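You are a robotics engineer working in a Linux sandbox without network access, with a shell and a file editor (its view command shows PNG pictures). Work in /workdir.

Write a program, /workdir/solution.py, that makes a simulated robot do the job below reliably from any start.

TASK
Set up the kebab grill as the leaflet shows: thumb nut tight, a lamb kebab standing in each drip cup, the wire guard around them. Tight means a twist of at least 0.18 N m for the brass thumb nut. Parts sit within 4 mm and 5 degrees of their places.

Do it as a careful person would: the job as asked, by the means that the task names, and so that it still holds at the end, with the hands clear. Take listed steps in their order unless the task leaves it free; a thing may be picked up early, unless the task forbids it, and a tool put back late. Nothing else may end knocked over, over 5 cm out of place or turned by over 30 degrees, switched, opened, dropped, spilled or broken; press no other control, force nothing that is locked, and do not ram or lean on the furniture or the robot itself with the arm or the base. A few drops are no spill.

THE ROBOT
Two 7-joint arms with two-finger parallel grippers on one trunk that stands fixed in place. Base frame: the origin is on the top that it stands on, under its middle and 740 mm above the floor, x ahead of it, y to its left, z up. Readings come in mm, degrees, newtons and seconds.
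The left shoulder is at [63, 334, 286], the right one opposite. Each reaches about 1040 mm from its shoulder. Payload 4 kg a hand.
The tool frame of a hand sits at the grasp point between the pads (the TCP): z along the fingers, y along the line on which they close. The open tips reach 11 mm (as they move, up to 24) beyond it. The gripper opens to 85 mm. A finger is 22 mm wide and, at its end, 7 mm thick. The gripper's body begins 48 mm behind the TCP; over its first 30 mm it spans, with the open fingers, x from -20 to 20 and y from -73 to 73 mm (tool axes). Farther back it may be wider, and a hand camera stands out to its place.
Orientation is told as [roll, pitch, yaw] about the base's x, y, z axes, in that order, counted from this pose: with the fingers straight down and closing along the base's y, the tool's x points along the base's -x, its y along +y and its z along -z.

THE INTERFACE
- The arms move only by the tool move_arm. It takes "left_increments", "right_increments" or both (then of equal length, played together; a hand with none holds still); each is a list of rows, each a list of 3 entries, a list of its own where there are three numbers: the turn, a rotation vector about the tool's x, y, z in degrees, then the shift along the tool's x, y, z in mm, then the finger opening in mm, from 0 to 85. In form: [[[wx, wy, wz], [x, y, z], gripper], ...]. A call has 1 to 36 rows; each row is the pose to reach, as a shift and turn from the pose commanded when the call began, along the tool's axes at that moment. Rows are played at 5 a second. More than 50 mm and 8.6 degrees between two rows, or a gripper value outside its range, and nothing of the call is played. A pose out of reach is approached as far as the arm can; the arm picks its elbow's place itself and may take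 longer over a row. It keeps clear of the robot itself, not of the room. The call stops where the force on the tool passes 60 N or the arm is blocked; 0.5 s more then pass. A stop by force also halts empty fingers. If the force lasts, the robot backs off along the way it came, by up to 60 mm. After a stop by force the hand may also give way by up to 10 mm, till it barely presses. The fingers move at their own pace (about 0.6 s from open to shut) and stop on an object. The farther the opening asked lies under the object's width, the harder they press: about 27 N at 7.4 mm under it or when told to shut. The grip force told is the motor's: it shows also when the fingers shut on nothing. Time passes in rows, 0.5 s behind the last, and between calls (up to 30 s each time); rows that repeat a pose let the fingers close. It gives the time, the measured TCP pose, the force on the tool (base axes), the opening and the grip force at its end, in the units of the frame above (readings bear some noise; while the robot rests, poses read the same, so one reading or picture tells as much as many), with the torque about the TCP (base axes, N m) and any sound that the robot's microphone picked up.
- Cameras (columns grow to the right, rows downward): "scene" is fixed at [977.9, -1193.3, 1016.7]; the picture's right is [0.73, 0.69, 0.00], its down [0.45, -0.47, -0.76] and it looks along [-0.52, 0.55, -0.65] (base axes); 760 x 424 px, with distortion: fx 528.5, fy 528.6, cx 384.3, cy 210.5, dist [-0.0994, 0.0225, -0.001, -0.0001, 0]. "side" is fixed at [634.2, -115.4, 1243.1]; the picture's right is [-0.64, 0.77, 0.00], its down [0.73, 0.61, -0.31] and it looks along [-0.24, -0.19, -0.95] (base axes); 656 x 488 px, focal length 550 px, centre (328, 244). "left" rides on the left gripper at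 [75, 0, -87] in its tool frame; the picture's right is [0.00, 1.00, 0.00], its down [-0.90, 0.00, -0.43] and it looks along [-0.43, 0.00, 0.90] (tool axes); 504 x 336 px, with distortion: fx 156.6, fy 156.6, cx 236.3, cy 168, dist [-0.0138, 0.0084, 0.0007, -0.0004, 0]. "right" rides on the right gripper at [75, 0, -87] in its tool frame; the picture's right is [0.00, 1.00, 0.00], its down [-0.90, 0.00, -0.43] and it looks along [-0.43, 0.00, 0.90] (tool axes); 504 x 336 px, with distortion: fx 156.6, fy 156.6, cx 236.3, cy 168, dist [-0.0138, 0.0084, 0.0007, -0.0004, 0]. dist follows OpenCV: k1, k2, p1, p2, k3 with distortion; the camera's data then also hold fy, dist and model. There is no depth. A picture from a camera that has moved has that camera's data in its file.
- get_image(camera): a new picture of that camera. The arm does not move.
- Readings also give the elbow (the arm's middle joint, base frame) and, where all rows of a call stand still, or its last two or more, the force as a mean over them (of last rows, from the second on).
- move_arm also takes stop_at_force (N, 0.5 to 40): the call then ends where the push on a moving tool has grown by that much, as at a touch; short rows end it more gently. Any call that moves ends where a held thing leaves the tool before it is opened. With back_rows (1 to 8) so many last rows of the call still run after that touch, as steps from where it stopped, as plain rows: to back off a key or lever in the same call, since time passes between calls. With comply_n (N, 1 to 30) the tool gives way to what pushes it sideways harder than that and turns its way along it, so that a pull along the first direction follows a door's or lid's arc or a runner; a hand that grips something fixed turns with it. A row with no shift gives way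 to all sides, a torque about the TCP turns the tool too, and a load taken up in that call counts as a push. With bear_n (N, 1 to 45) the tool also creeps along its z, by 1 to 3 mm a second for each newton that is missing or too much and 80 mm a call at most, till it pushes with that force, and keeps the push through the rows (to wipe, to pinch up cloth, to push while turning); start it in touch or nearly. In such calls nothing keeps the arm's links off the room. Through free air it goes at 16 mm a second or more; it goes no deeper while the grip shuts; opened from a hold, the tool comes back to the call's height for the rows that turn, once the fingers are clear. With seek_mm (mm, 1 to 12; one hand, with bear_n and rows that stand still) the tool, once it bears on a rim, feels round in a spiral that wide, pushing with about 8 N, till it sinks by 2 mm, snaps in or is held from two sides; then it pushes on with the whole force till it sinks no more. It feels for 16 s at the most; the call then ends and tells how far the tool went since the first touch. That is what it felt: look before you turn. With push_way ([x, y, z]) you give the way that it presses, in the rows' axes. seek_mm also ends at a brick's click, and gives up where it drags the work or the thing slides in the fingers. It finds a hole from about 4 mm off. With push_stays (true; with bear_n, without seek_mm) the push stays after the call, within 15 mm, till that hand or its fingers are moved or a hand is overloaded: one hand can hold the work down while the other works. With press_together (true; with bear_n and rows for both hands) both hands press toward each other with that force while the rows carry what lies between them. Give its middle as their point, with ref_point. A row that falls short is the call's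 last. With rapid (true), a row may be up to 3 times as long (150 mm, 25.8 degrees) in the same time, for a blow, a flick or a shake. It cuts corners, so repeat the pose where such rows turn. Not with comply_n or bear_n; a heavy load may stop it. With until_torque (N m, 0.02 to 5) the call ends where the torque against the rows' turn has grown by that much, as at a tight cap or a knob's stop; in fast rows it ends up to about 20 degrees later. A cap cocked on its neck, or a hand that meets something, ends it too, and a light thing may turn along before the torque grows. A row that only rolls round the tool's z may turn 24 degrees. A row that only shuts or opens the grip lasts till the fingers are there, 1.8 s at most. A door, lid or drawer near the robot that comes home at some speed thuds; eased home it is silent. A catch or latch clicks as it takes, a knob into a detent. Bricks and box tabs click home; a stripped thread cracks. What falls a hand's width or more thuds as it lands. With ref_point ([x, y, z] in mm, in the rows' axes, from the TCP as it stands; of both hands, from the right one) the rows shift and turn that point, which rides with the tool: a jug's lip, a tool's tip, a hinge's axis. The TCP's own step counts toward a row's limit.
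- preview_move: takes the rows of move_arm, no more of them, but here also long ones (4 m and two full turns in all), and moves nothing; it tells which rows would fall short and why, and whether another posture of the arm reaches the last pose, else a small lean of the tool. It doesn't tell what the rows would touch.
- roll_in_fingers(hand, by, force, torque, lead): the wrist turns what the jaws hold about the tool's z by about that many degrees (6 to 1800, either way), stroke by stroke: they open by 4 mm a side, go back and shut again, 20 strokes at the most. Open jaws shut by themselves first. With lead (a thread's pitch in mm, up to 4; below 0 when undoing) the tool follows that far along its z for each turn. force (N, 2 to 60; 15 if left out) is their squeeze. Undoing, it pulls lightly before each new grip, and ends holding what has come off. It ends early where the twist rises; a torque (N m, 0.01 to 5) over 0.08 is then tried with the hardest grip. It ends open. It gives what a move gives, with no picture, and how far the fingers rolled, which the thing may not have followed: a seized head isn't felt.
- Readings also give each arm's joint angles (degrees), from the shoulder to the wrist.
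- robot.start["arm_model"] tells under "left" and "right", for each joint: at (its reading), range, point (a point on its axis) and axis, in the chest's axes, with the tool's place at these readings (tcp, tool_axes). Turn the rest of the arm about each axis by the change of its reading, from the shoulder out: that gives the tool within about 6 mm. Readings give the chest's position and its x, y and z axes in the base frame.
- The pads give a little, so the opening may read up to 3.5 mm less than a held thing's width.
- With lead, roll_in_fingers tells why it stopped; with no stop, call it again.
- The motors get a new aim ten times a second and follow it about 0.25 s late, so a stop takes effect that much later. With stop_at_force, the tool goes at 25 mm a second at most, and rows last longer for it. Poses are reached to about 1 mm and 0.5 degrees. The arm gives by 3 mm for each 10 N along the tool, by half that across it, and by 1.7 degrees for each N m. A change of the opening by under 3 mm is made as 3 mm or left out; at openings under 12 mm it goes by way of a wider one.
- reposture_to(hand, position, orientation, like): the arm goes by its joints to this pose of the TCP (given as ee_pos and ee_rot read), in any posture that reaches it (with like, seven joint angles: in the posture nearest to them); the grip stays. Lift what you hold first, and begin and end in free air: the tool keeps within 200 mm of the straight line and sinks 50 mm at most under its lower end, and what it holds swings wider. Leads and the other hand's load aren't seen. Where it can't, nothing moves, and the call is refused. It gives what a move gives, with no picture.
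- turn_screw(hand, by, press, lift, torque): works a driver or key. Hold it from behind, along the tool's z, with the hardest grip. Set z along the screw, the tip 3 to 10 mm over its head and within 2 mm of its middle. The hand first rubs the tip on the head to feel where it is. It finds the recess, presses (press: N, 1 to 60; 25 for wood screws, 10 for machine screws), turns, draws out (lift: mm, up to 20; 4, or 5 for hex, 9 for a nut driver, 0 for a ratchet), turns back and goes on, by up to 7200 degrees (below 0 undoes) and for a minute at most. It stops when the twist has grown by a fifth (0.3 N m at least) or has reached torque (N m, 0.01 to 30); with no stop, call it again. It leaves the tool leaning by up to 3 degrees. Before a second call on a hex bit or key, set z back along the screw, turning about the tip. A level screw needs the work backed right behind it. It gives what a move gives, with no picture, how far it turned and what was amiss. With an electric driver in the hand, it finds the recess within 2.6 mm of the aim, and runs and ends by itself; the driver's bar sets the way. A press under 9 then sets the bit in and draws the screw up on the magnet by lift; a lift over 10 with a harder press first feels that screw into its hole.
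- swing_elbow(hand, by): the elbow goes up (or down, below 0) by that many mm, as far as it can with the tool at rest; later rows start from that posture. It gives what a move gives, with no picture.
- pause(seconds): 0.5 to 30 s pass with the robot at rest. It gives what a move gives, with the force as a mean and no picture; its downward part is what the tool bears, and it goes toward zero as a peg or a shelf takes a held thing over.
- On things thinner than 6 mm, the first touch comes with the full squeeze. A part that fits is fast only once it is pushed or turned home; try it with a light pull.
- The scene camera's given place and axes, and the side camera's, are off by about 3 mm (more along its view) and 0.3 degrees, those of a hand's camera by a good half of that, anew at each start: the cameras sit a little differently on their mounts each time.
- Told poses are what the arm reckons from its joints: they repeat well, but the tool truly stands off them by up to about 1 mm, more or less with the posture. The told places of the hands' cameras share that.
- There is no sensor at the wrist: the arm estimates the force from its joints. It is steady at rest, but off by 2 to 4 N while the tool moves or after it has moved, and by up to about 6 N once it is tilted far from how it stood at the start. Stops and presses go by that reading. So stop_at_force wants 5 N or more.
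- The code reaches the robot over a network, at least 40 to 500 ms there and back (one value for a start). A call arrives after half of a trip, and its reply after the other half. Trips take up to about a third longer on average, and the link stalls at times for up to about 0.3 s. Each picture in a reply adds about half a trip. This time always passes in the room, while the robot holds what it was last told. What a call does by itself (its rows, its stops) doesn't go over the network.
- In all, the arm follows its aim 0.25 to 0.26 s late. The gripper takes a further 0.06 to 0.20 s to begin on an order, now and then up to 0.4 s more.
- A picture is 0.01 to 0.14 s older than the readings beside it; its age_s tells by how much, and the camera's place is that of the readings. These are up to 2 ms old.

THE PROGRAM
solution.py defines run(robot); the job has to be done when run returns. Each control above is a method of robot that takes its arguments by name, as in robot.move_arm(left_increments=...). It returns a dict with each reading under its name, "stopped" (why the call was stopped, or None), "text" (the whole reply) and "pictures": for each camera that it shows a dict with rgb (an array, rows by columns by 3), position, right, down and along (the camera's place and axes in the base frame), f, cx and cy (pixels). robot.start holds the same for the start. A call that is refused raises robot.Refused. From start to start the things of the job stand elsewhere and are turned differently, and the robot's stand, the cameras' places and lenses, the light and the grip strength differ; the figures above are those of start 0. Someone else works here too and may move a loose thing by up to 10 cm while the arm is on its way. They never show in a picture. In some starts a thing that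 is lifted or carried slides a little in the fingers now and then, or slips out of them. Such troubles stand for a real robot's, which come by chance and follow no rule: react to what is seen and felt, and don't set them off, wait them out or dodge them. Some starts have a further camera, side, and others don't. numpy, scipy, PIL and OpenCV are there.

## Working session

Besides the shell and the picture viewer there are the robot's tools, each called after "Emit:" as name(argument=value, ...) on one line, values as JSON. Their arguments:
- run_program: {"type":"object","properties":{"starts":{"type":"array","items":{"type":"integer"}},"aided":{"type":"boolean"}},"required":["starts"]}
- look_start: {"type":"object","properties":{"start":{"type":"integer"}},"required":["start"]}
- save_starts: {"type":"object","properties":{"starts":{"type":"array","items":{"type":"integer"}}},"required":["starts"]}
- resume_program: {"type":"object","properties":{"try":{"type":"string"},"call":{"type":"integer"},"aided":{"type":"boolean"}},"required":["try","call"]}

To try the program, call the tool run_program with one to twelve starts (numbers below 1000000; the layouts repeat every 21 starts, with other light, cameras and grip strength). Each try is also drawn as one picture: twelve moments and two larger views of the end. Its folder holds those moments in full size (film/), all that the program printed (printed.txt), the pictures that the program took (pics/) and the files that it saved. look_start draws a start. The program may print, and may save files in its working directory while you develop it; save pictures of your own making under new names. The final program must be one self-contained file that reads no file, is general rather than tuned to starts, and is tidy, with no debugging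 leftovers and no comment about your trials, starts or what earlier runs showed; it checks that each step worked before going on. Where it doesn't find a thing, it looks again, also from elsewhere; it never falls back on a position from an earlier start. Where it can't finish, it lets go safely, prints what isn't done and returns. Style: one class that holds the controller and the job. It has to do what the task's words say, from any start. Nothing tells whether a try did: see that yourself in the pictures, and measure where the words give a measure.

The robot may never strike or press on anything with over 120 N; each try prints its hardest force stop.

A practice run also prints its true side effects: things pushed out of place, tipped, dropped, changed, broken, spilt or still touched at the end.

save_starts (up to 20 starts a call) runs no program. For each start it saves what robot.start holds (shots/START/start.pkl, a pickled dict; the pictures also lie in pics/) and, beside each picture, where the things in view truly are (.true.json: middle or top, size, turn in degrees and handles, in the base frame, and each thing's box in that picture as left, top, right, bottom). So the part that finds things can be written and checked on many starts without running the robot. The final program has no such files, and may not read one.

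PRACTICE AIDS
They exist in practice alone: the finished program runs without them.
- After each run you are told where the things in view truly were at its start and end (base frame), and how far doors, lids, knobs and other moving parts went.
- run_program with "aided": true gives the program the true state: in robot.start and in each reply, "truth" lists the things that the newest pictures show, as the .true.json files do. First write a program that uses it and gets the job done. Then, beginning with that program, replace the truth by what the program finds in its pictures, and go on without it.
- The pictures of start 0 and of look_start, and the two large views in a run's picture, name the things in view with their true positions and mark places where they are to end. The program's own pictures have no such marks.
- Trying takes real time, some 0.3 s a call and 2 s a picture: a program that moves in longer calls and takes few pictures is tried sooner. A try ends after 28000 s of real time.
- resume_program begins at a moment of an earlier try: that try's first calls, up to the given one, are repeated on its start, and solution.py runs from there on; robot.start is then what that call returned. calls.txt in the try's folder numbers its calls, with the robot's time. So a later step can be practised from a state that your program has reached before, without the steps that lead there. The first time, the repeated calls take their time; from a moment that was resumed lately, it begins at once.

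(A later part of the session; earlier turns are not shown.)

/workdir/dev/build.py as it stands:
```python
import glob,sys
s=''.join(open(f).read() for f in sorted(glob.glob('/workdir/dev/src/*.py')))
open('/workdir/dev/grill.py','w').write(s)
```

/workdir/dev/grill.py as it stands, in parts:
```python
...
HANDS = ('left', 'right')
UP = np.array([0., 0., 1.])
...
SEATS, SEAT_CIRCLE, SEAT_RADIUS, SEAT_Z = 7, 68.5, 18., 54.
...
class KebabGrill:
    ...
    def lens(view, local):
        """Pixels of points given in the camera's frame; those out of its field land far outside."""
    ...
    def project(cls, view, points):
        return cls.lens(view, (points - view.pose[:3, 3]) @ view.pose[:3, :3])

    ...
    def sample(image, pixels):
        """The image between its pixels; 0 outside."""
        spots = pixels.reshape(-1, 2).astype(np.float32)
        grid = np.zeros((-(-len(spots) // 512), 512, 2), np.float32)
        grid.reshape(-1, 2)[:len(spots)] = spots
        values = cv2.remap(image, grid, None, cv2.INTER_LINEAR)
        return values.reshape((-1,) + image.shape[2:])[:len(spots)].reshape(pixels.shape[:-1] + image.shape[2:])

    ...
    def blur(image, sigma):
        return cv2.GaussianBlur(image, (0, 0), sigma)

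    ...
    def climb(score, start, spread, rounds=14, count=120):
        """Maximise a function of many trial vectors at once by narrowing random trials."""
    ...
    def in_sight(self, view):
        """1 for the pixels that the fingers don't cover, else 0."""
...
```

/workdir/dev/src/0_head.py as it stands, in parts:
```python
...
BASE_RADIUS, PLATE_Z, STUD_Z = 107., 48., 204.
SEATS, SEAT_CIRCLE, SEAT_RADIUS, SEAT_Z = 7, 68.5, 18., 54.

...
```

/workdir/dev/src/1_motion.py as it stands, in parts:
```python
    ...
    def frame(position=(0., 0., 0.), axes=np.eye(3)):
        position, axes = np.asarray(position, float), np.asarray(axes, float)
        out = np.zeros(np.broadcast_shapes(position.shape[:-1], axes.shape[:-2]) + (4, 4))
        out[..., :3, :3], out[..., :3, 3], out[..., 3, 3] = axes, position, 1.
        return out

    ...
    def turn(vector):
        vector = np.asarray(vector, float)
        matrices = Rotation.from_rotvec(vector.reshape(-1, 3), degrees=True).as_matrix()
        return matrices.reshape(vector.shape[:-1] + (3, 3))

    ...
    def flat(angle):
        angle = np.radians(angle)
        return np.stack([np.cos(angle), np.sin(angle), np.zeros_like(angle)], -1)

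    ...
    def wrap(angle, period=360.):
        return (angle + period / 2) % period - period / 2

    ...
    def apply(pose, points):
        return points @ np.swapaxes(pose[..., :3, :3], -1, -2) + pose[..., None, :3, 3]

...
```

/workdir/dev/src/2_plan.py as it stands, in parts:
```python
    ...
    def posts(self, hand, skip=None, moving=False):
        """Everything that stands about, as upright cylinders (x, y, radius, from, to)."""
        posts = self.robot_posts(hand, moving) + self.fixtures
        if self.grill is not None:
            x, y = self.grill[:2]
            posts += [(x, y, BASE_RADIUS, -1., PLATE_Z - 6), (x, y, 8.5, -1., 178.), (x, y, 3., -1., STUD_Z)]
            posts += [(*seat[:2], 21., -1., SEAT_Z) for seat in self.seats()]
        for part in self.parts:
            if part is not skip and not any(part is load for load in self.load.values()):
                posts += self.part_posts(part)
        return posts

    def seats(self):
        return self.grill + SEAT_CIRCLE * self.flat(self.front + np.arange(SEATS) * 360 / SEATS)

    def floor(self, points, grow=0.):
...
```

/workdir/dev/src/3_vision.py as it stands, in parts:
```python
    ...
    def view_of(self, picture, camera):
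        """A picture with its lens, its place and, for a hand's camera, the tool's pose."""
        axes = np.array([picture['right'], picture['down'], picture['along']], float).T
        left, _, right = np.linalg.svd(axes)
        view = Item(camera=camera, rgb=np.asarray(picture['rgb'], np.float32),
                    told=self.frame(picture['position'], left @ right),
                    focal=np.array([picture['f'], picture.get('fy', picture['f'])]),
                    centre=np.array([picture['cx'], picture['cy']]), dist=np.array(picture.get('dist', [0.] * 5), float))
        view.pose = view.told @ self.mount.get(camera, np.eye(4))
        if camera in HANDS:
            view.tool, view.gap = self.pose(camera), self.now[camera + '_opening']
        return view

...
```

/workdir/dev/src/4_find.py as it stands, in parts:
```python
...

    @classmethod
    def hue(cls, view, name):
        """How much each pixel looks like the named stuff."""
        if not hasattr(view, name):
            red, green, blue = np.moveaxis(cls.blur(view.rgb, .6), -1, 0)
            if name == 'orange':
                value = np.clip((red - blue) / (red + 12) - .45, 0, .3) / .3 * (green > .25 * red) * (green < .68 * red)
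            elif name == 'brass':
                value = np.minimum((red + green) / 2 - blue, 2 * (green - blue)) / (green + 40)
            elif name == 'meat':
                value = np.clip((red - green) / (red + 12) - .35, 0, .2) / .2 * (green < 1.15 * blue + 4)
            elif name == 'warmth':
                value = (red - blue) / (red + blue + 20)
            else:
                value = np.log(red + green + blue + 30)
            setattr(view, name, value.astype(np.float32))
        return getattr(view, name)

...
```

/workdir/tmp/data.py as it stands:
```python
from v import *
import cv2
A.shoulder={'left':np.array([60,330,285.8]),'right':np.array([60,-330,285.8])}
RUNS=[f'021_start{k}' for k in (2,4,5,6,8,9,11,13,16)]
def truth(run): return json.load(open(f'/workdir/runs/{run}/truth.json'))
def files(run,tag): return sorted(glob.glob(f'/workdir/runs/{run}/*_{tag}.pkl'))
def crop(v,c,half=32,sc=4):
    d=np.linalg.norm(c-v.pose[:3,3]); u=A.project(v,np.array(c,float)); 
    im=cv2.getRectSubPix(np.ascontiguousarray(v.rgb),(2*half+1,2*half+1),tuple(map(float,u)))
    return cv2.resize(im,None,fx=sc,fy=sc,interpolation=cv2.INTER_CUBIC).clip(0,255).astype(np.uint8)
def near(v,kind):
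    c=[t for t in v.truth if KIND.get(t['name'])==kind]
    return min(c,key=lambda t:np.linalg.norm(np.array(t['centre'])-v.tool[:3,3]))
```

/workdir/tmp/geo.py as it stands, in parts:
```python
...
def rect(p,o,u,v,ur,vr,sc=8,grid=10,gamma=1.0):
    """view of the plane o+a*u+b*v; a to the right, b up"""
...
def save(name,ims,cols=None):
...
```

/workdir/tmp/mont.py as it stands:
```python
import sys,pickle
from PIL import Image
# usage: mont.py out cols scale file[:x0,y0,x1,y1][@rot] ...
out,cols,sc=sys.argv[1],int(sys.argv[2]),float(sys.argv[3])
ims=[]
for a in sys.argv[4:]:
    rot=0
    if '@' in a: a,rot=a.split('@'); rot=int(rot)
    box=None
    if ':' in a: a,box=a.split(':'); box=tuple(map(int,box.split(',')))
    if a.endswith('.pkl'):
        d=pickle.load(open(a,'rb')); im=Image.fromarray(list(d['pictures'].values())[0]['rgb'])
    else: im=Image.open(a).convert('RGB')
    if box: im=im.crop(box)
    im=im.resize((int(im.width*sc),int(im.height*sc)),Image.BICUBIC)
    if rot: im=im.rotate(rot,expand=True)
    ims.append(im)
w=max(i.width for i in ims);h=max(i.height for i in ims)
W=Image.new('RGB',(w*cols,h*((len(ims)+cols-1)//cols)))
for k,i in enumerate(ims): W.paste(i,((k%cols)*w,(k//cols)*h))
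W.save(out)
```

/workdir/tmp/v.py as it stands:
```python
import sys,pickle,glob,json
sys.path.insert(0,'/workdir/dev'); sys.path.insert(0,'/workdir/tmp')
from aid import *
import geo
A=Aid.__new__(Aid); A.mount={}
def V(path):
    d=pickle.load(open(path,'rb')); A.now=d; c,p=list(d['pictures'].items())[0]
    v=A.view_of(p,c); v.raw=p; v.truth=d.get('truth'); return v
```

View /workdir/tmp/a.png

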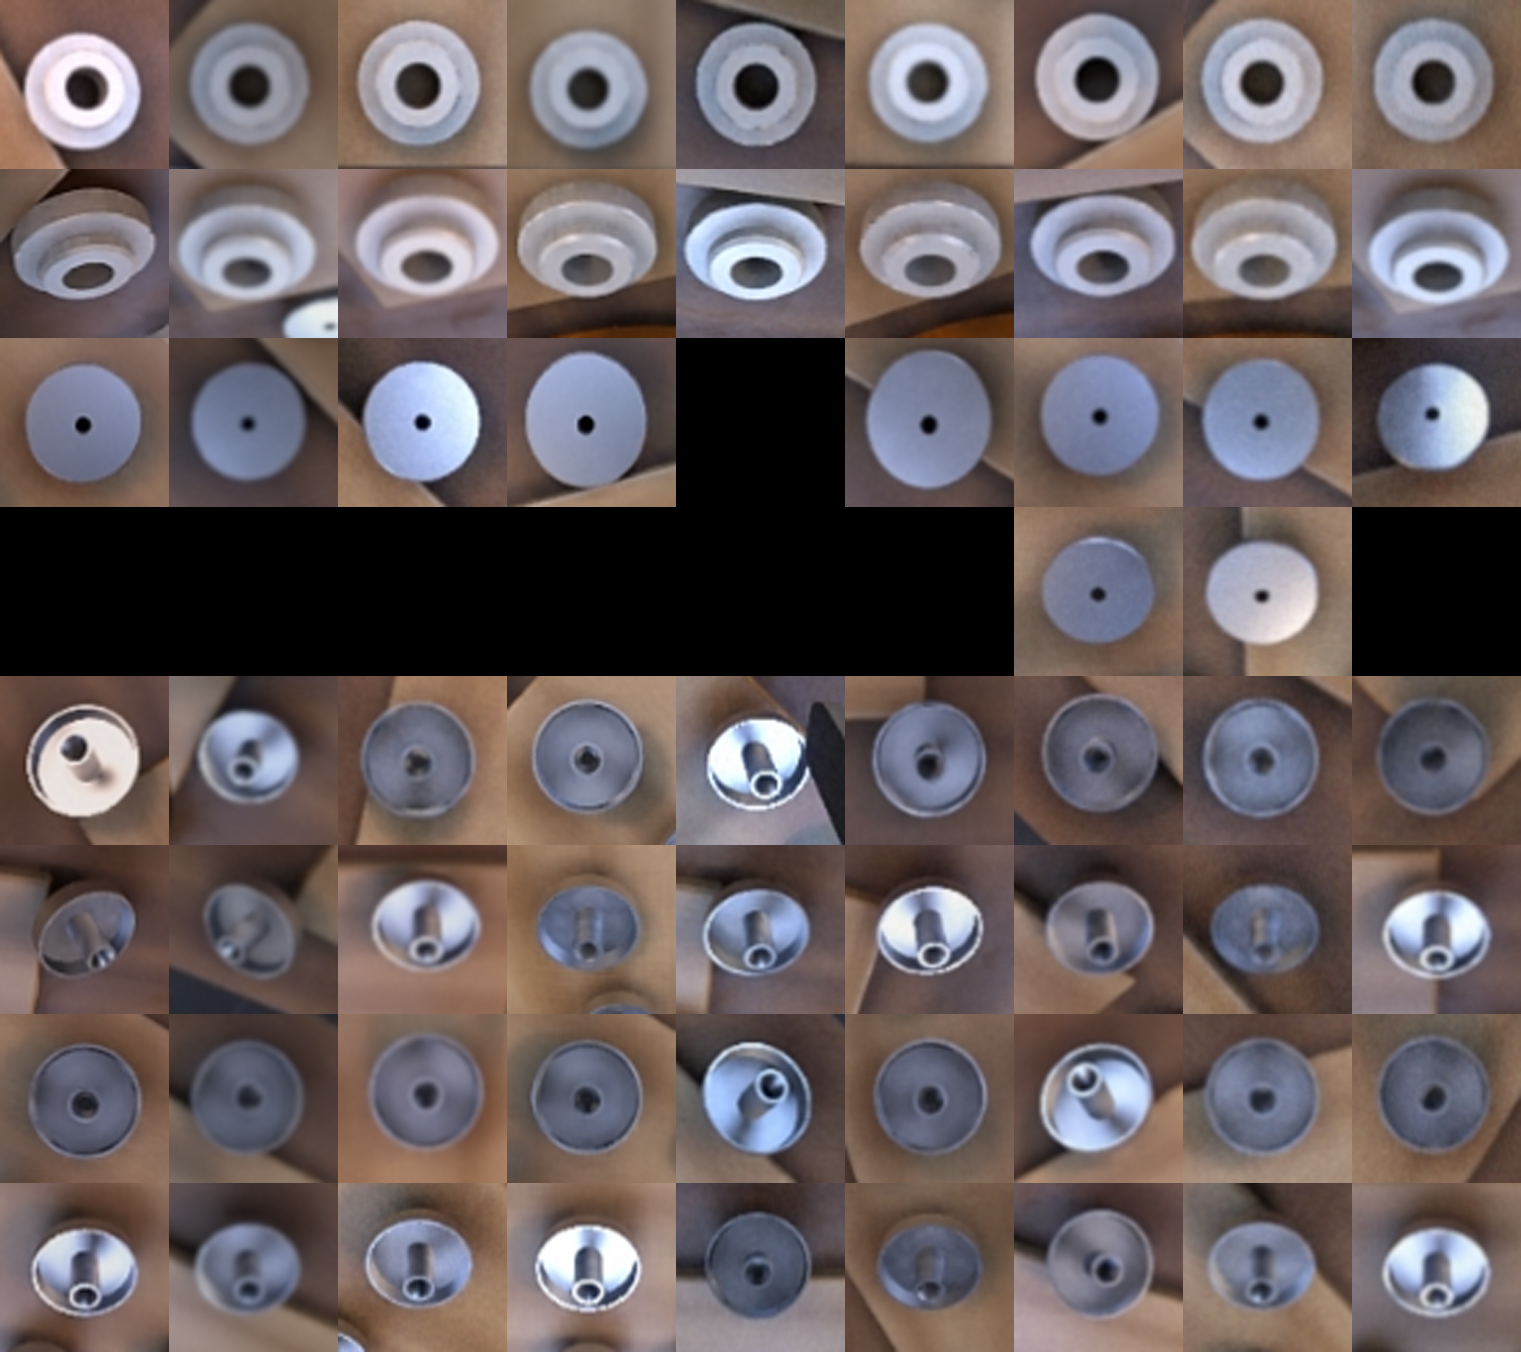

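```bash
cd /workdir/tmp; python mont.py a.png 3 1.0 $(ls ../runs/021_start2/*_tube.pkl ../runs/021_start6/*_tube.pkl ../runs/021_start4/*_tubehover.pkl)  $(ls ../runs/021_start4/*_far.pkl | sed -n '2,4p') $(ls ../runs/021_start16/*_far.pkl | sed -n '1p;3,4p') $(ls ../runs/021_start9/*_kebab.pkl); python - <<'E'
from data import *
for r in RUNS:
    print(r,[(KIND.get(t['name']),t['centre'],t['tilt']) for t in truth(r) if t['tilt']>3])
print(truth(RUNS[0])[5])
E
```

```text
021_start2 [('ring', [145.0, -490.0, 14.0], 12), ('tube', [245.0, -841.0, 23.0], 90), ('cup', [404.0, -757.0, 21.0], 23), ('cup', [156.0, -613.0, 22.0], 28)]
021_start4 [('cup', [526.0, -753.0, 22.0], 30), ('cup', [537.0, -564.0, 18.0], 6)]
021_start5 [('cap', [152.0, -268.0, 9.0], 7), ('cup', [436.0, -151.0, 21.0], 26)]
021_start6 [('tube', [66.0, -629.0, 22.0], 90), ('cup', [437.0, -491.0, 18.0], 6)]
021_start8 [('cap', [151.0, -489.0, 9.0], 7), ('cup', [408.0, -757.0, 18.0], 6), ('cup', [434.0, -548.0, 22.0], 28), ('cup', [152.0, -667.0, 18.0], 6)]
021_start9 [('cup', [153.0, -741.0, 18.0], 6), ('cup', [381.0, -755.0, 22.0], 28)]
021_start11 [('cup', [437.0, -199.0, 18.0], 6), ('cup', [434.0, -93.0, 22.0], 31), ('cup', [434.0, 11.0, 22.0], 32)]
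021_start13 [('cup', [533.0, -486.0, 22.0], 33)]
021_start16 [('cap', [155.0, 350.0, 12.0], 20)]
{'name': 'lamb kebab', 'centre': [383.0, -129.0, 100.0], 'size': [27.0, 27.0, 180.0], 'yaw': 90.0, 'tilt': 2, 'foot_top_z': [9.0, 191.0]}
```

View /workdir/tmp/a.png

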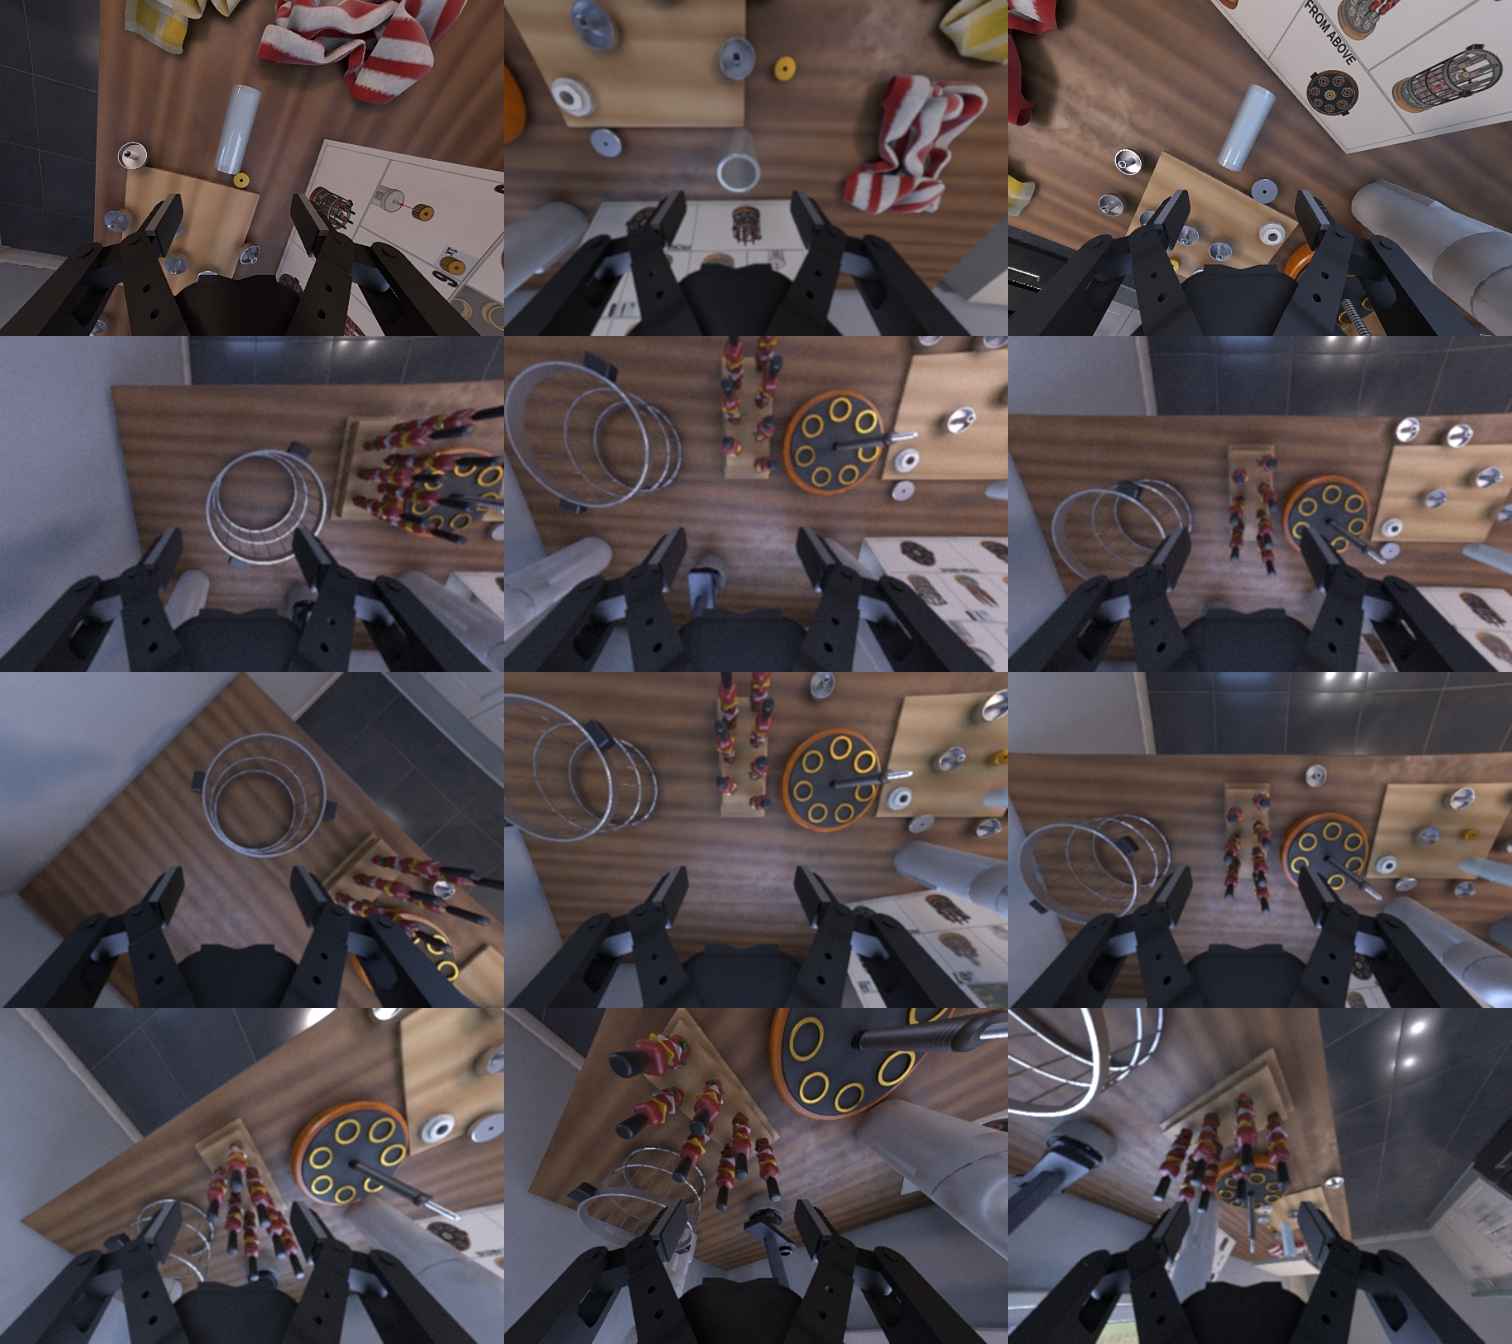

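```bash
cd /workdir; cat >> dev/src/4_find.py <<'E'

    def seat_score(self, view, seats):
        """How well a brass ring shows at each of the given seats."""
        brass = self.hue(view, 'brass') * self.in_sight(view)
        around = self.flat(np.arange(0., 360., 15.))
        ring, inside, outside = (self.sample(brass, self.project(view, seats[..., None, :] + radius * around + SEAT_Z * UP))
                                 for radius in (SEAT_RADIUS, SEAT_RADIUS - 6, SEAT_RADIUS + 6))
        return np.clip(ring - np.maximum(np.maximum(inside, outside), 0), 0, .6).mean(axis=-1)

    def fit_seats(self, views, spread):
        """The middle of the ring of seats and the bearing of one of them, near where they are taken to be."""
        def score(trials):
            seats = self.seats(np.c_[trials[:, :2], 0 * trials[:, 0]], trials[:, 2])
            return sum(self.seat_score(view, seats).sum(axis=-1) for view in views) / len(views)

        best, top = self.climb(score, [*self.grill[:2], self.front], spread, count=120 if spread[0] < 5 else 600)
        return np.array([*best[:2], 0.]), best[2], top

    def seen_seats(self, view, seats):
        """Each seat where the picture has it, and how well it shows."""
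        fits = [self.climb(lambda trials: self.seat_score(view, np.c_[trials, 0 * trials[:, 0]]), seat[:2], [1., 1.], 7, 48)
                for seat in seats]
        return np.array([[*best, 0.] for best, _ in fits]), np.array([top for _, top in fits])

    def calibrate(self, hand, views):
        """Find how the hand's camera sits on its mount from pictures of the seats, the wrist turned between them."""
        marks = []
        for view in views:
            seats, shows = self.seen_seats(view, self.seats(*self.fit_seats([view], [2., 2., 1.5])[:2]))
            good = shows > .7 * np.median(shows)
            marks.append((view, good, self.project(view, seats[good] + SEAT_Z * UP)))

        def misfit(guess):
            mount = self.frame(guess[:3], self.turn(guess[3:6]))
            seats = self.seats(self.grill + [*guess[6:8], 0.], self.front + guess[8]) + SEAT_Z * UP
            errors = [self.lens(view, self.apply(np.linalg.inv(view.told @ mount), seats[good])) - pixels
                      for view, good, pixels in marks]
            return np.concatenate([np.vstack(errors).ravel() / .3, guess[:3] / 1.5, guess[3:6] / .15])

        result = optimize.least_squares(misfit, np.zeros(9), loss='soft_l1')
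        self.debug = result
        best = result.x
        self.mount[hand] = self.frame(best[:3], self.turn(best[3:6]))
        self.grill, self.front = self.grill + [*best[6:8], 0.], self.front + best[8]
E
python - <<'E'
p='/workdir/dev/src/2_plan.py'; s=open(p).read()
s=s.replace('''    def seats(self):
        return self.grill + SEAT_CIRCLE * self.flat(self.front + np.arange(SEATS) * 360 / SEATS)
''','''    @classmethod
    def seats(cls, grill, front):
        return grill[..., None, :] + SEAT_CIRCLE * cls.flat(np.add.outer(front, np.arange(SEATS) * 360 / SEATS))
''').replace("for seat in self.seats()]","for seat in self.seats(self.grill, self.front)]")
open(p,'w').write(s)
E
python dev/build.py; cd tmp; cat > t9.py <<'E'
from data import *
import time,grill
mounts={}
for r in RUNS:
    T=truth(r)[0]; G=np.array(T['centre'])*[1,1,0]; 
    for h in HANDS:
        A.mount={}
        vs=[V(f) for f in files(r,'cal'+h)]
        if not vs: continue
        t=time.time()
        A.grill=G+[15,-12,0]; A.front=10.
        A.grill,A.front,top=A.fit_seats(vs,[15,15,15]); g0=A.grill-G
        A.calibrate(h,vs); R=A.debug
        mounts[r,h]=A.mount[h]
        print(r,h[0],'top %.2f'%top,g0[:2],'->',(A.grill-G)[:2],'front %.2f'%A.wrap(A.front-T['yaw']+90,360/7),'mount',R.x[:6],'n',(len(R.fun)-6)//2,'rms px %.2f'%(.3*np.sqrt(np.mean(R.fun[:-6]**2))),'t %.1f'%(time.time()-t))
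pickle.dump(mounts,open('mounts.pkl','wb'))
E
python t9.py
```

```text
021_start2 l top 1.74 [0.56 1.49] -> [0.63 0.68] front 0.19 mount [ 1.16  0.5  -3.7   0.06  0.01 -0.01] n 26 rms px 0.18 t 2.5
021_start2 r top 1.65 [ 0.28 -0.76] -> [-0.17 -0.98] front 0.15 mount [ 0.29  0.56 -3.91  0.14  0.05  0.02] n 25 rms px 0.18 t 2.5
021_start4 l top 1.48 [-1.22 -0.23] -> [-0.94 -0.94] front 0.35 mount [-0.2   2.64 -2.96  0.09 -0.04 -0.01] n 23 rms px 0.15 t 2.0
021_start4 r top 0.98 [0.19 1.02] -> [0.28 0.73] front 0.43 mount [ 1.62  1.57 -7.87 -0.01  0.06  0.01] n 24 rms px 0.14 t 1.8
021_start5 l top 1.39 [0.57 0.89] -> [0.36 1.1 ] front -0.00 mount [ 0.9   2.48 -3.47 -0.04  0.05  0.01] n 23 rms px 0.14 t 2.1
021_start5 r top 0.86 [0.45 0.58] -> [-0.5   0.33] front -0.04 mount [-1.58  3.15 -3.13 -0.05 -0.06 -0.01] n 23 rms px 0.11 t 2.1
021_start6 l top 0.94 [0.68 1.59] -> [ 1.57 -1.17] front -0.25 mount [ 0.75 -0.28 -5.91  0.21 -0.01 -0.01] n 25 rms px 0.14 t 2.0
021_start6 r top 1.21 [ 0.99 -0.38] -> [-0.67 -0.74] front -0.33 mount [ 1.43  3.27 -6.62  0.14  0.05  0.01] n 25 rms px 0.21 t 1.8
021_start8 l top 1.30 [ 1.31 -0.53] -> [ 0.88 -0.39] front -0.08 mount [ 0.34  2.28 -1.36 -0.01 -0.04 -0.02] n 25 rms px 0.13 t 2.1
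021_start8 r top 1.31 [0.2 0.1] -> [-0.52 -0.26] front -0.05 mount [ 1.59  1.99 -4.13  0.09  0.04  0.01] n 25 rms px 0.21 t 1.8
021_start9 l top 1.45 [ 0.24 -0.75] -> [ 0.15 -2.03] front 0.33 mount [ 1.12  0.87 -4.02  0.14  0.04  0.01] n 25 rms px 0.15 t 2.2
021_start9 r top 1.69 [0.97 0.12] -> [-0.27  0.09] front 0.38 mount [-0.2   1.75 -4.03  0.1   0.    0.  ] n 25 rms px 0.16 t 1.8
021_start11 l top 1.47 [-0.28 -0.61] -> [-0.69 -0.56] front -0.09 mount [-0.16  2.13 -1.54  0.02  0.02  0.01] n 24 rms px 0.16 t 2.2
021_start11 r top 1.55 [-0.25  1.07] -> [-0.17  0.78] front -0.02 mount [ 0.62  1.52 -1.36 -0.02  0.05  0.01] n 24 rms px 0.14 t 1.8
021_start13 l top 1.10 [ 0.13 -2.24] -> [ 0.1  -1.79] front -0.16 mount [-0.37  3.86 -3.39  0.01 -0.07 -0.02] n 24 rms px 0.16 t 1.9
021_start13 r top 1.15 [-0.46  1.06] -> [-0.62  0.5 ] front 0.07 mount [ 1.85  1.29 -2.81 -0.01  0.09  0.02] n 24 rms px 0.12 t 2.0
021_start16 l top 1.19 [-0.51 -0.3 ] -> [-0.14  0.18] front 0.07 mount [-0.17 -0.05 -6.53  0.04 -0.01  0.  ] n 24 rms px 0.13 t 1.8
```

```bash
cd /workdir/tmp; cat > t10.py <<'E'
from data import *
ims=[]
for r in RUNS:
    T=truth(r)[0]; G=np.array(T['centre'])*[1,1,0]
    f=(files(r,'calright') or files(r,'calleft'))[1]; v=V(f)
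    ims.append(geo.rect(v.raw,G+54*UP,[1,0,0],[0,1,0],(-115,115),(-115,115),sc=2.2,grid=0))
    c=lambda R,z: np.median(A.sample(v.rgb,A.project(v,G+R*A.flat(np.arange(0,360,10.))+z*UP)),axis=0)
    s=A.seats(G,T['yaw']-90)
    b=np.median(A.sample(v.rgb,A.project(v,s[:,None]+18*A.flat(np.arange(0,360,10.))+54*UP)).reshape(-1,3),axis=0)
    print(r,c(35,48),c(101,40),b)
geo.save('a.png',ims,3)
E
python t10.py
```

```text
021_start2 [52.42 56.6  72.92] [114.25  76.28  64.51] [180.67 162.87 116.81]
021_start4 [45.44 49.4  64.15] [116.02  73.16  46.25] [104.04  93.71  65.38]
021_start5 [56.33 58.09 72.73] [132.31  84.08  55.4 ] [135.33 114.39  78.26]
021_start6 [56.   62.13 80.05] [125.45  82.68  70.88] [148.65 136.98  98.63]
021_start8 [ 63.34  75.15 100.52] [126.22  94.2   87.59] [186.32 179.65 132.78]
021_start9 [64.21 69.09 87.34] [132.43  84.96  66.14] [204.86 183.58 126.86]
021_start11 [53.36 57.16 71.15] [138.99  83.9   52.87] [137.65 116.46  78.02]
021_start13 [57.85 65.15 83.28] [141.16  88.98  56.36] [135.47 123.15  85.12]
021_start16 [61.51 68.41 87.91] [144.72  89.71  62.29] [140.73 125.2   89.16]
```

View /workdir/tmp/a.png

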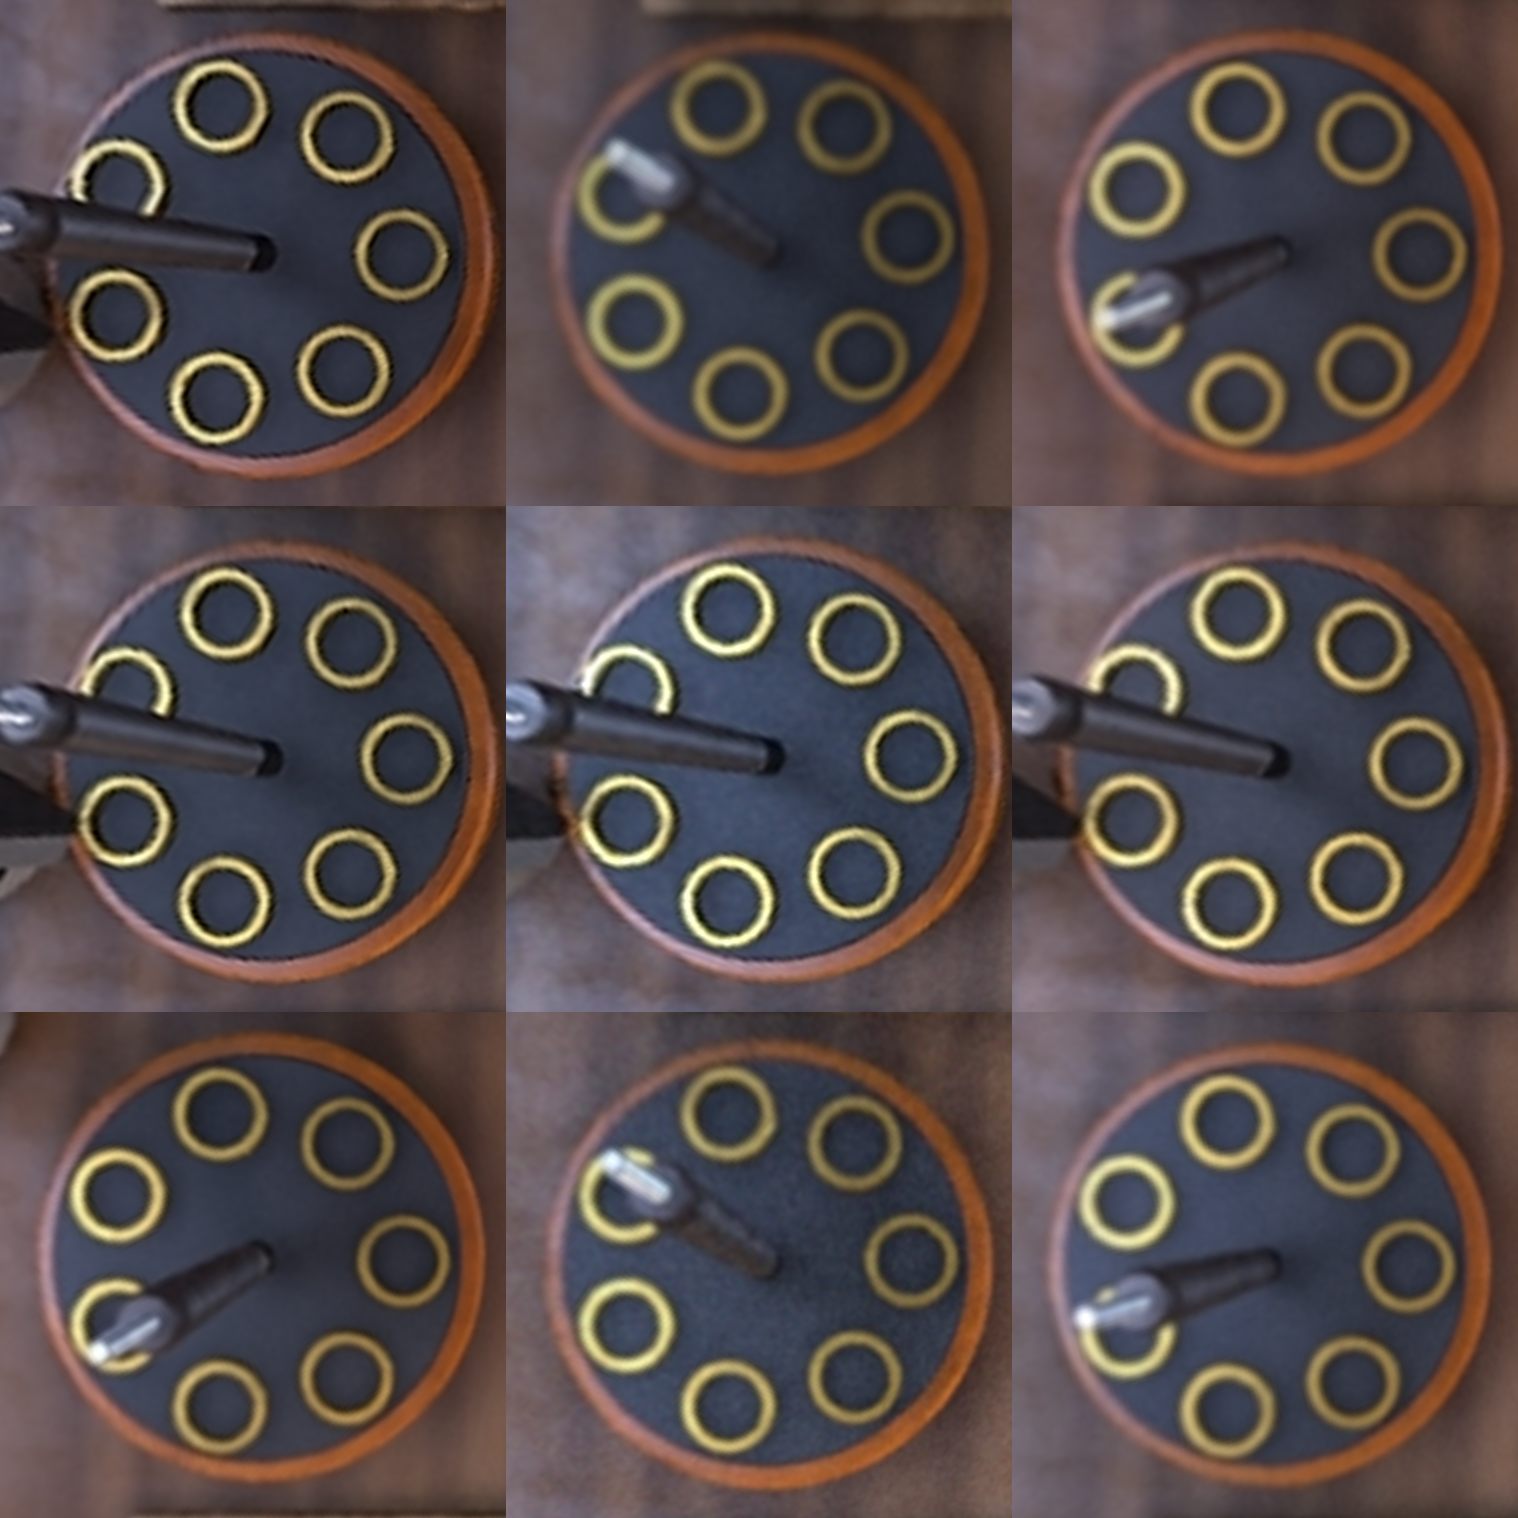

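```bash
cd /workdir; python - <<'E'
p='/workdir/dev/src/4_find.py'; s=open(p).read()
a=s.index("        brass = self.hue(view, 'brass') * self.in_sight(view)"); b=s.index("    def fit_seats")
s=s[:a]+'''        rings = seats[..., None, :] + SEAT_RADIUS * self.flat(np.arange(0., 360., 12.)) + SEAT_Z * UP
        return self.sample(self.hue(view, 'seat') * self.in_sight(view), self.project(view, rings)).mean(axis=-1)

'''+s[b:]
s=s.replace('''            elif name == 'meat':''','''            elif name == 'seat':
                shine = green - .3 * red - .4 * blue
                value = np.tanh((shine - cls.blur(shine, 2.5)) / (.3 * cls.blur(green, 4.) + 5))
            elif name == 'meat':''')
open(p,'w').write(s)
E
python dev/build.py; cd tmp; python t9.py; cat > t11.py <<'E'
from data import *
from scipy import optimize
M=[]
for r in RUNS:
    T=truth(r)[0]; G=np.array(T['centre'])*[1,1,0]; A.mount={}
    for f in sorted(glob.glob(f'../runs/{r}/*.pkl'))[1:]:
        v=V(f); A.grill=G; A.front=T['yaw']-90
        u=A.project(v,G+54*UP)
        if not(60<u[0]<440 and 40<u[1]<230): continue
        g,fr,top=A.fit_seats([v],[2,2,1.5])
        s,sh=A.seen_seats(v,A.seats(g,fr)); good=sh>.7*np.median(sh)
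        if np.median(sh)>.2: M.append((r,v,good,A.project(v,s[good]+54*UP),G,T['yaw']-90))
print(len(M))
keys=sorted({(m[0],m[1].camera) for m in M})
def res(x):
    out=[]
    for k,(r,v,good,px,G,fr) in enumerate(M):
        i=2+9*keys.index((r,v.camera)); g=x[i:i+9]
        S=G+[g[6],g[7],54+x[1]]+(68.5+x[0])*A.flat(fr+g[8]+np.arange(7)*360/7)
        e=A.lens(v,A.apply(np.linalg.inv(v.told@A.frame(g[:3],A.turn(g[3:6]))),S[good]))-px
        out.append((e-.8*e.mean(0)).ravel()/.15)
    g=x[2:].reshape(-1,9); out+= [(g[:,:3]/1.5).ravel(),(g[:,3:6]/.15).ravel()]
    return np.concatenate(out)
R=optimize.least_squares(res,np.zeros(2+9*len(keys)),loss='soft_l1',max_nfev=12)
print(R.x[:2]); print(R.x[2:].reshape(-1,9)); print(np.median(abs(R.fun))*.15)
E
python t11.py
```

```text
021_start2 l top 3.31 [0.52 1.39] -> [0.61 0.63] front 0.20 mount [ 1.15  0.01 -2.64  0.05  0.02 -0.  ] n 26 rms px 0.12 t 1.2
021_start2 r top 3.88 [ 0.02 -0.68] -> [-0.33 -0.88] front 0.14 mount [ 0.48 -0.89 -2.29  0.01  0.02  0.  ] n 25 rms px 0.08 t 1.1
021_start4 l top 2.86 [-1.29 -0.71] -> [-1.01 -1.06] front 0.34 mount [-0.36  1.75 -2.09 -0.01 -0.01  0.  ] n 25 rms px 0.12 t 1.1
021_start4 r top 2.34 [0.22 1.08] -> [0.14 0.68] front 0.44 mount [ 1.78  1.29 -7.99 -0.05  0.05  0.01] n 26 rms px 0.09 t 1.1
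021_start5 l top 3.24 [0.48 1.02] -> [0.09 1.13] front 0.04 mount [ 0.87  1.41 -1.68 -0.09  0.04  0.01] n 25 rms px 0.11 t 1.0
021_start5 r top 1.99 [0.2  0.34] -> [-0.66  0.36] front -0.02 mount [-1.45  2.71 -2.81 -0.09 -0.07 -0.01] n 26 rms px 0.11 t 1.0
021_start6 l top 2.12 [0.96 0.59] -> [ 1.53 -1.25] front -0.30 mount [ 0.77 -1.52 -5.1   0.05 -0.01 -0.01] n 26 rms px 0.09 t 1.0
021_start6 r top 3.31 [ 0.77 -0.26] -> [-0.96 -0.76] front -0.36 mount [ 1.66  1.69 -5.7  -0.01  0.02 -0.01] n 25 rms px 0.09 t 0.9
021_start8 l top 2.84 [ 0.88 -0.66] -> [ 0.78 -0.44] front -0.15 mount [ 0.21  1.71 -0.55 -0.06 -0.02 -0.01] n 26 rms px 0.09 t 1.0
021_start8 r top 3.64 [-0.23  0.25] -> [-0.9  -0.17] front -0.04 mount [ 1.81  0.61 -2.59  0.02  0.01 -0.01] n 25 rms px 0.10 t 0.9
021_start9 l top 2.90 [ 0.06 -0.95] -> [ 0.1  -2.04] front 0.31 mount [ 1.08 -0.06 -3.13  0.03  0.05  0.01] n 26 rms px 0.08 t 0.9
021_start9 r top 4.20 [0.39 0.15] -> [-0.65  0.08] front 0.41 mount [ 0.04  1.12 -3.67  0.03 -0.04 -0.02] n 25 rms px 0.12 t 0.9
021_start11 l top 3.60 [-0.73 -0.48] -> [-0.96 -0.39] front -0.12 mount [-0.15  1.26 -0.58 -0.03  0.02  0.01] n 26 rms px 0.09 t 0.9
021_start11 r top 3.37 [-0.4  0.9] -> [-0.36  0.73] front -0.12 mount [ 0.74  0.99 -0.48 -0.03  0.04  0.01] n 27 rms px 0.16 t 1.0
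021_start13 l top 2.17 [-0.13 -1.91] -> [ 0.05 -1.88] front -0.13 mount [-0.22  2.7  -2.5  -0.14 -0.09 -0.03] n 25 rms px 0.09 t 0.9
021_start13 r top 2.75 [-0.82  1.06] -> [-0.83  0.62] front 0.07 mount [ 1.87  0.8  -1.83 -0.01  0.08  0.02] n 26 rms px 0.12 t 1.2
021_start16 l top 2.66 [-0.62 -0.13] -> [-0.38  0.14] front 0.03 mount [-0.22 -0.53 -5.83  0.02  0.    0.  ] n 25 rms px 0.09 t 0.9
141
[-0.54 -0.27]
[[-0.2   1.72  2.02  0.17  0.04 -0.02 -0.75 -0.69 -0.07]
 [ 0.55  0.56  1.97 -0.    0.04  0.01 -0.1   0.92 -0.11]
 [ 0.39  1.54 -0.11 -0.25 -0.17 -0.16 -0.22 -0.93 -0.07]
 [ 1.47  1.5   0.91  0.25  0.15  0.13 -0.54  0.53  0.01]
 [ 0.68 -1.09 -3.72 -0.01 -0.19  0.05 -0.39  0.15 -0.06]
 [ 0.7  -0.4  -0.05  0.08  0.08  0.01  0.54  1.24  0.22]
 [ 0.16  0.22 -0.17  0.29  0.08  0.01 -0.21 -0.72  0.1 ]
 [ 0.17  0.93  0.29 -0.07 -0.14  0.05 -1.42 -0.32  0.23]
 [ 2.68  0.97 -5.05  0.07 -0.18  0.05  0.49  0.56  0.31]
 [ 1.9   0.35  0.73 -0.15 -0.13  0.04  0.09  1.19 -0.02]
 [-0.64  2.46 -0.36  0.   -0.2  -0.09 -0.3   0.32  0.01]
 [ 1.19 -1.97 -2.58  0.07 -0.09 -0.02  1.36 -0.71 -0.28]
 [ 2.52  2.25 -3.62  0.15 -0.13 -0.08 -0.69 -0.65 -0.34]
 [ 0.04  0.86  1.84 -0.11  0.01 -0.04  0.74  0.2  -0.09]
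 [ 1.99  0.3  -0.41  0.05 -0.01  0.02 -0.42 -0.13 -0.12]
 [ 1.6  -0.71 -0.68  0.   -0.05  0.01 -0.08 -1.36  0.27]
 [ 0.95  1.32 -1.31  0.18 -0.22  0.02  0.11  0.37  0.29]]
0.06092697654467466
```

```bash
cd /workdir; sed -i 's/= 7, 68.5, 18., 54./= 7, 68., 18., 54./' dev/src/0_head.py; sed -i "s/centre=np.array(\[picture\['cx'\], picture\['cy'\]\]), dist=/centre=np.array([picture['cx'], picture['cy']]) - .5,\n                    dist=/" dev/src/3_vision.py; python dev/build.py; cd tmp; python t9.py | cut -c1-150; sed -i 's/68.5/68/; s/print(R.x\[2:\].reshape(-1,9))/print(R.x[2:].reshape(-1,9).mean(0),R.x[2:].reshape(-1,9).std(0))/' t11.py; python t11.py
```

```text
021_start2 l top 3.25 [0.5  1.46] -> [0.49 1.1 ] front 0.23 mount [ 0.38 -1.08 -0.33  0.1  -0.01 -0.01] n 26 rms px 0.13 t 1.0
021_start2 r top 3.05 [-0.19 -0.95] -> [ 0.27 -0.79] front 0.16 mount [-0.27 -2.05 -0.01  0.05 -0.01 -0.  ] n 25 rms px 0.09 t 1.0
021_start4 l top 2.92 [-1.5  -0.69] -> [-1.27 -0.41] front 0.37 mount [-1.03  0.55  0.12  0.02 -0.04 -0.01] n 25 rms px 0.10 t 1.0
021_start4 r top 2.70 [-0.01  0.74] -> [0.13 0.67] front 0.47 mount [ 0.95  0.17 -5.58  0.    0.02 -0.  ] n 26 rms px 0.08 t 0.9
021_start5 l top 4.00 [0.21 1.02] -> [0.09 1.15] front 0.08 mount [ 0.16  0.34  0.46 -0.04  0.01 -0.  ] n 25 rms px 0.10 t 1.0
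021_start5 r top 1.95 [0.02 0.13] -> [-0.68  0.35] front 0.02 mount [-2.23  1.48 -0.59 -0.06 -0.1  -0.02] n 26 rms px 0.11 t 0.9
021_start6 l top 1.69 [0.81 0.82] -> [ 1.39 -0.69] front -0.26 mount [ 0.05 -2.73 -2.74  0.07 -0.04 -0.02] n 26 rms px 0.08 t 0.9
021_start6 r top 4.30 [ 0.39 -0.55] -> [-0.35 -0.67] front -0.35 mount [ 0.76  0.52 -3.35  0.03  0.02 -0.  ] n 25 rms px 0.08 t 0.9
021_start8 l top 3.09 [ 0.71 -0.59] -> [0.66 0.06] front -0.13 mount [-0.44  0.5   1.62 -0.04 -0.07 -0.02] n 26 rms px 0.09 t 0.9
021_start8 r top 4.18 [-0.33 -0.07] -> [-0.34 -0.14] front -0.01 mount [ 0.96 -0.4  -0.44  0.08 -0.   -0.01] n 25 rms px 0.09 t 0.9
021_start9 l top 2.92 [-0.24 -0.91] -> [-0.04 -1.46] front 0.34 mount [ 0.34 -1.13 -0.88  0.07  0.02  0.01] n 26 rms px 0.07 t 0.9
021_start9 r top 3.95 [0.18 0.04] -> [-0.04  0.09] front 0.45 mount [-0.64  0.03 -1.29  0.09 -0.08 -0.03] n 25 rms px 0.10 t 0.9
021_start11 l top 3.71 [-0.91 -0.68] -> [-0.72 -0.6 ] front -0.09 mount [-0.89  0.15  1.56  0.01 -0.01  0.  ] n 26 rms px 0.09 t 0.9
021_start11 r top 3.72 [-0.32  0.72] -> [-0.36  0.7 ] front -0.08 mount [ 0.04 -0.06  1.69  0.02  0.   -0.  ] n 27 rms px 0.16 t 0.9
021_start13 l top 2.55 [-0.43 -1.7 ] -> [-0.24 -1.14] front -0.12 mount [-0.94  1.42 -0.29 -0.13 -0.11 -0.03] n 25 rms px 0.08 t 0.9
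021_start13 r top 3.34 [-0.92  0.69] -> [-0.83  0.6 ] front 0.10 mount [ 1.11 -0.3   0.43  0.04  0.05  0.01] n 26 rms px 0.11 t 0.9
021_start16 l top 2.14 [-0.86 -0.45] -> [-0.4   0.14] front 0.08 mount [-0.95 -1.65 -3.51  0.07 -0.04 -0.01] n 25 rms px 0.08 t 1.0
141
[-0.02 -0.1 ]
[ 0.15  0.01 -0.65  0.08 -0.07 -0.01 -0.1  -0.03  0.06] [0.96 1.1  2.   0.13 0.12 0.07 0.62 0.75 0.19]
0.05928867633617092
```

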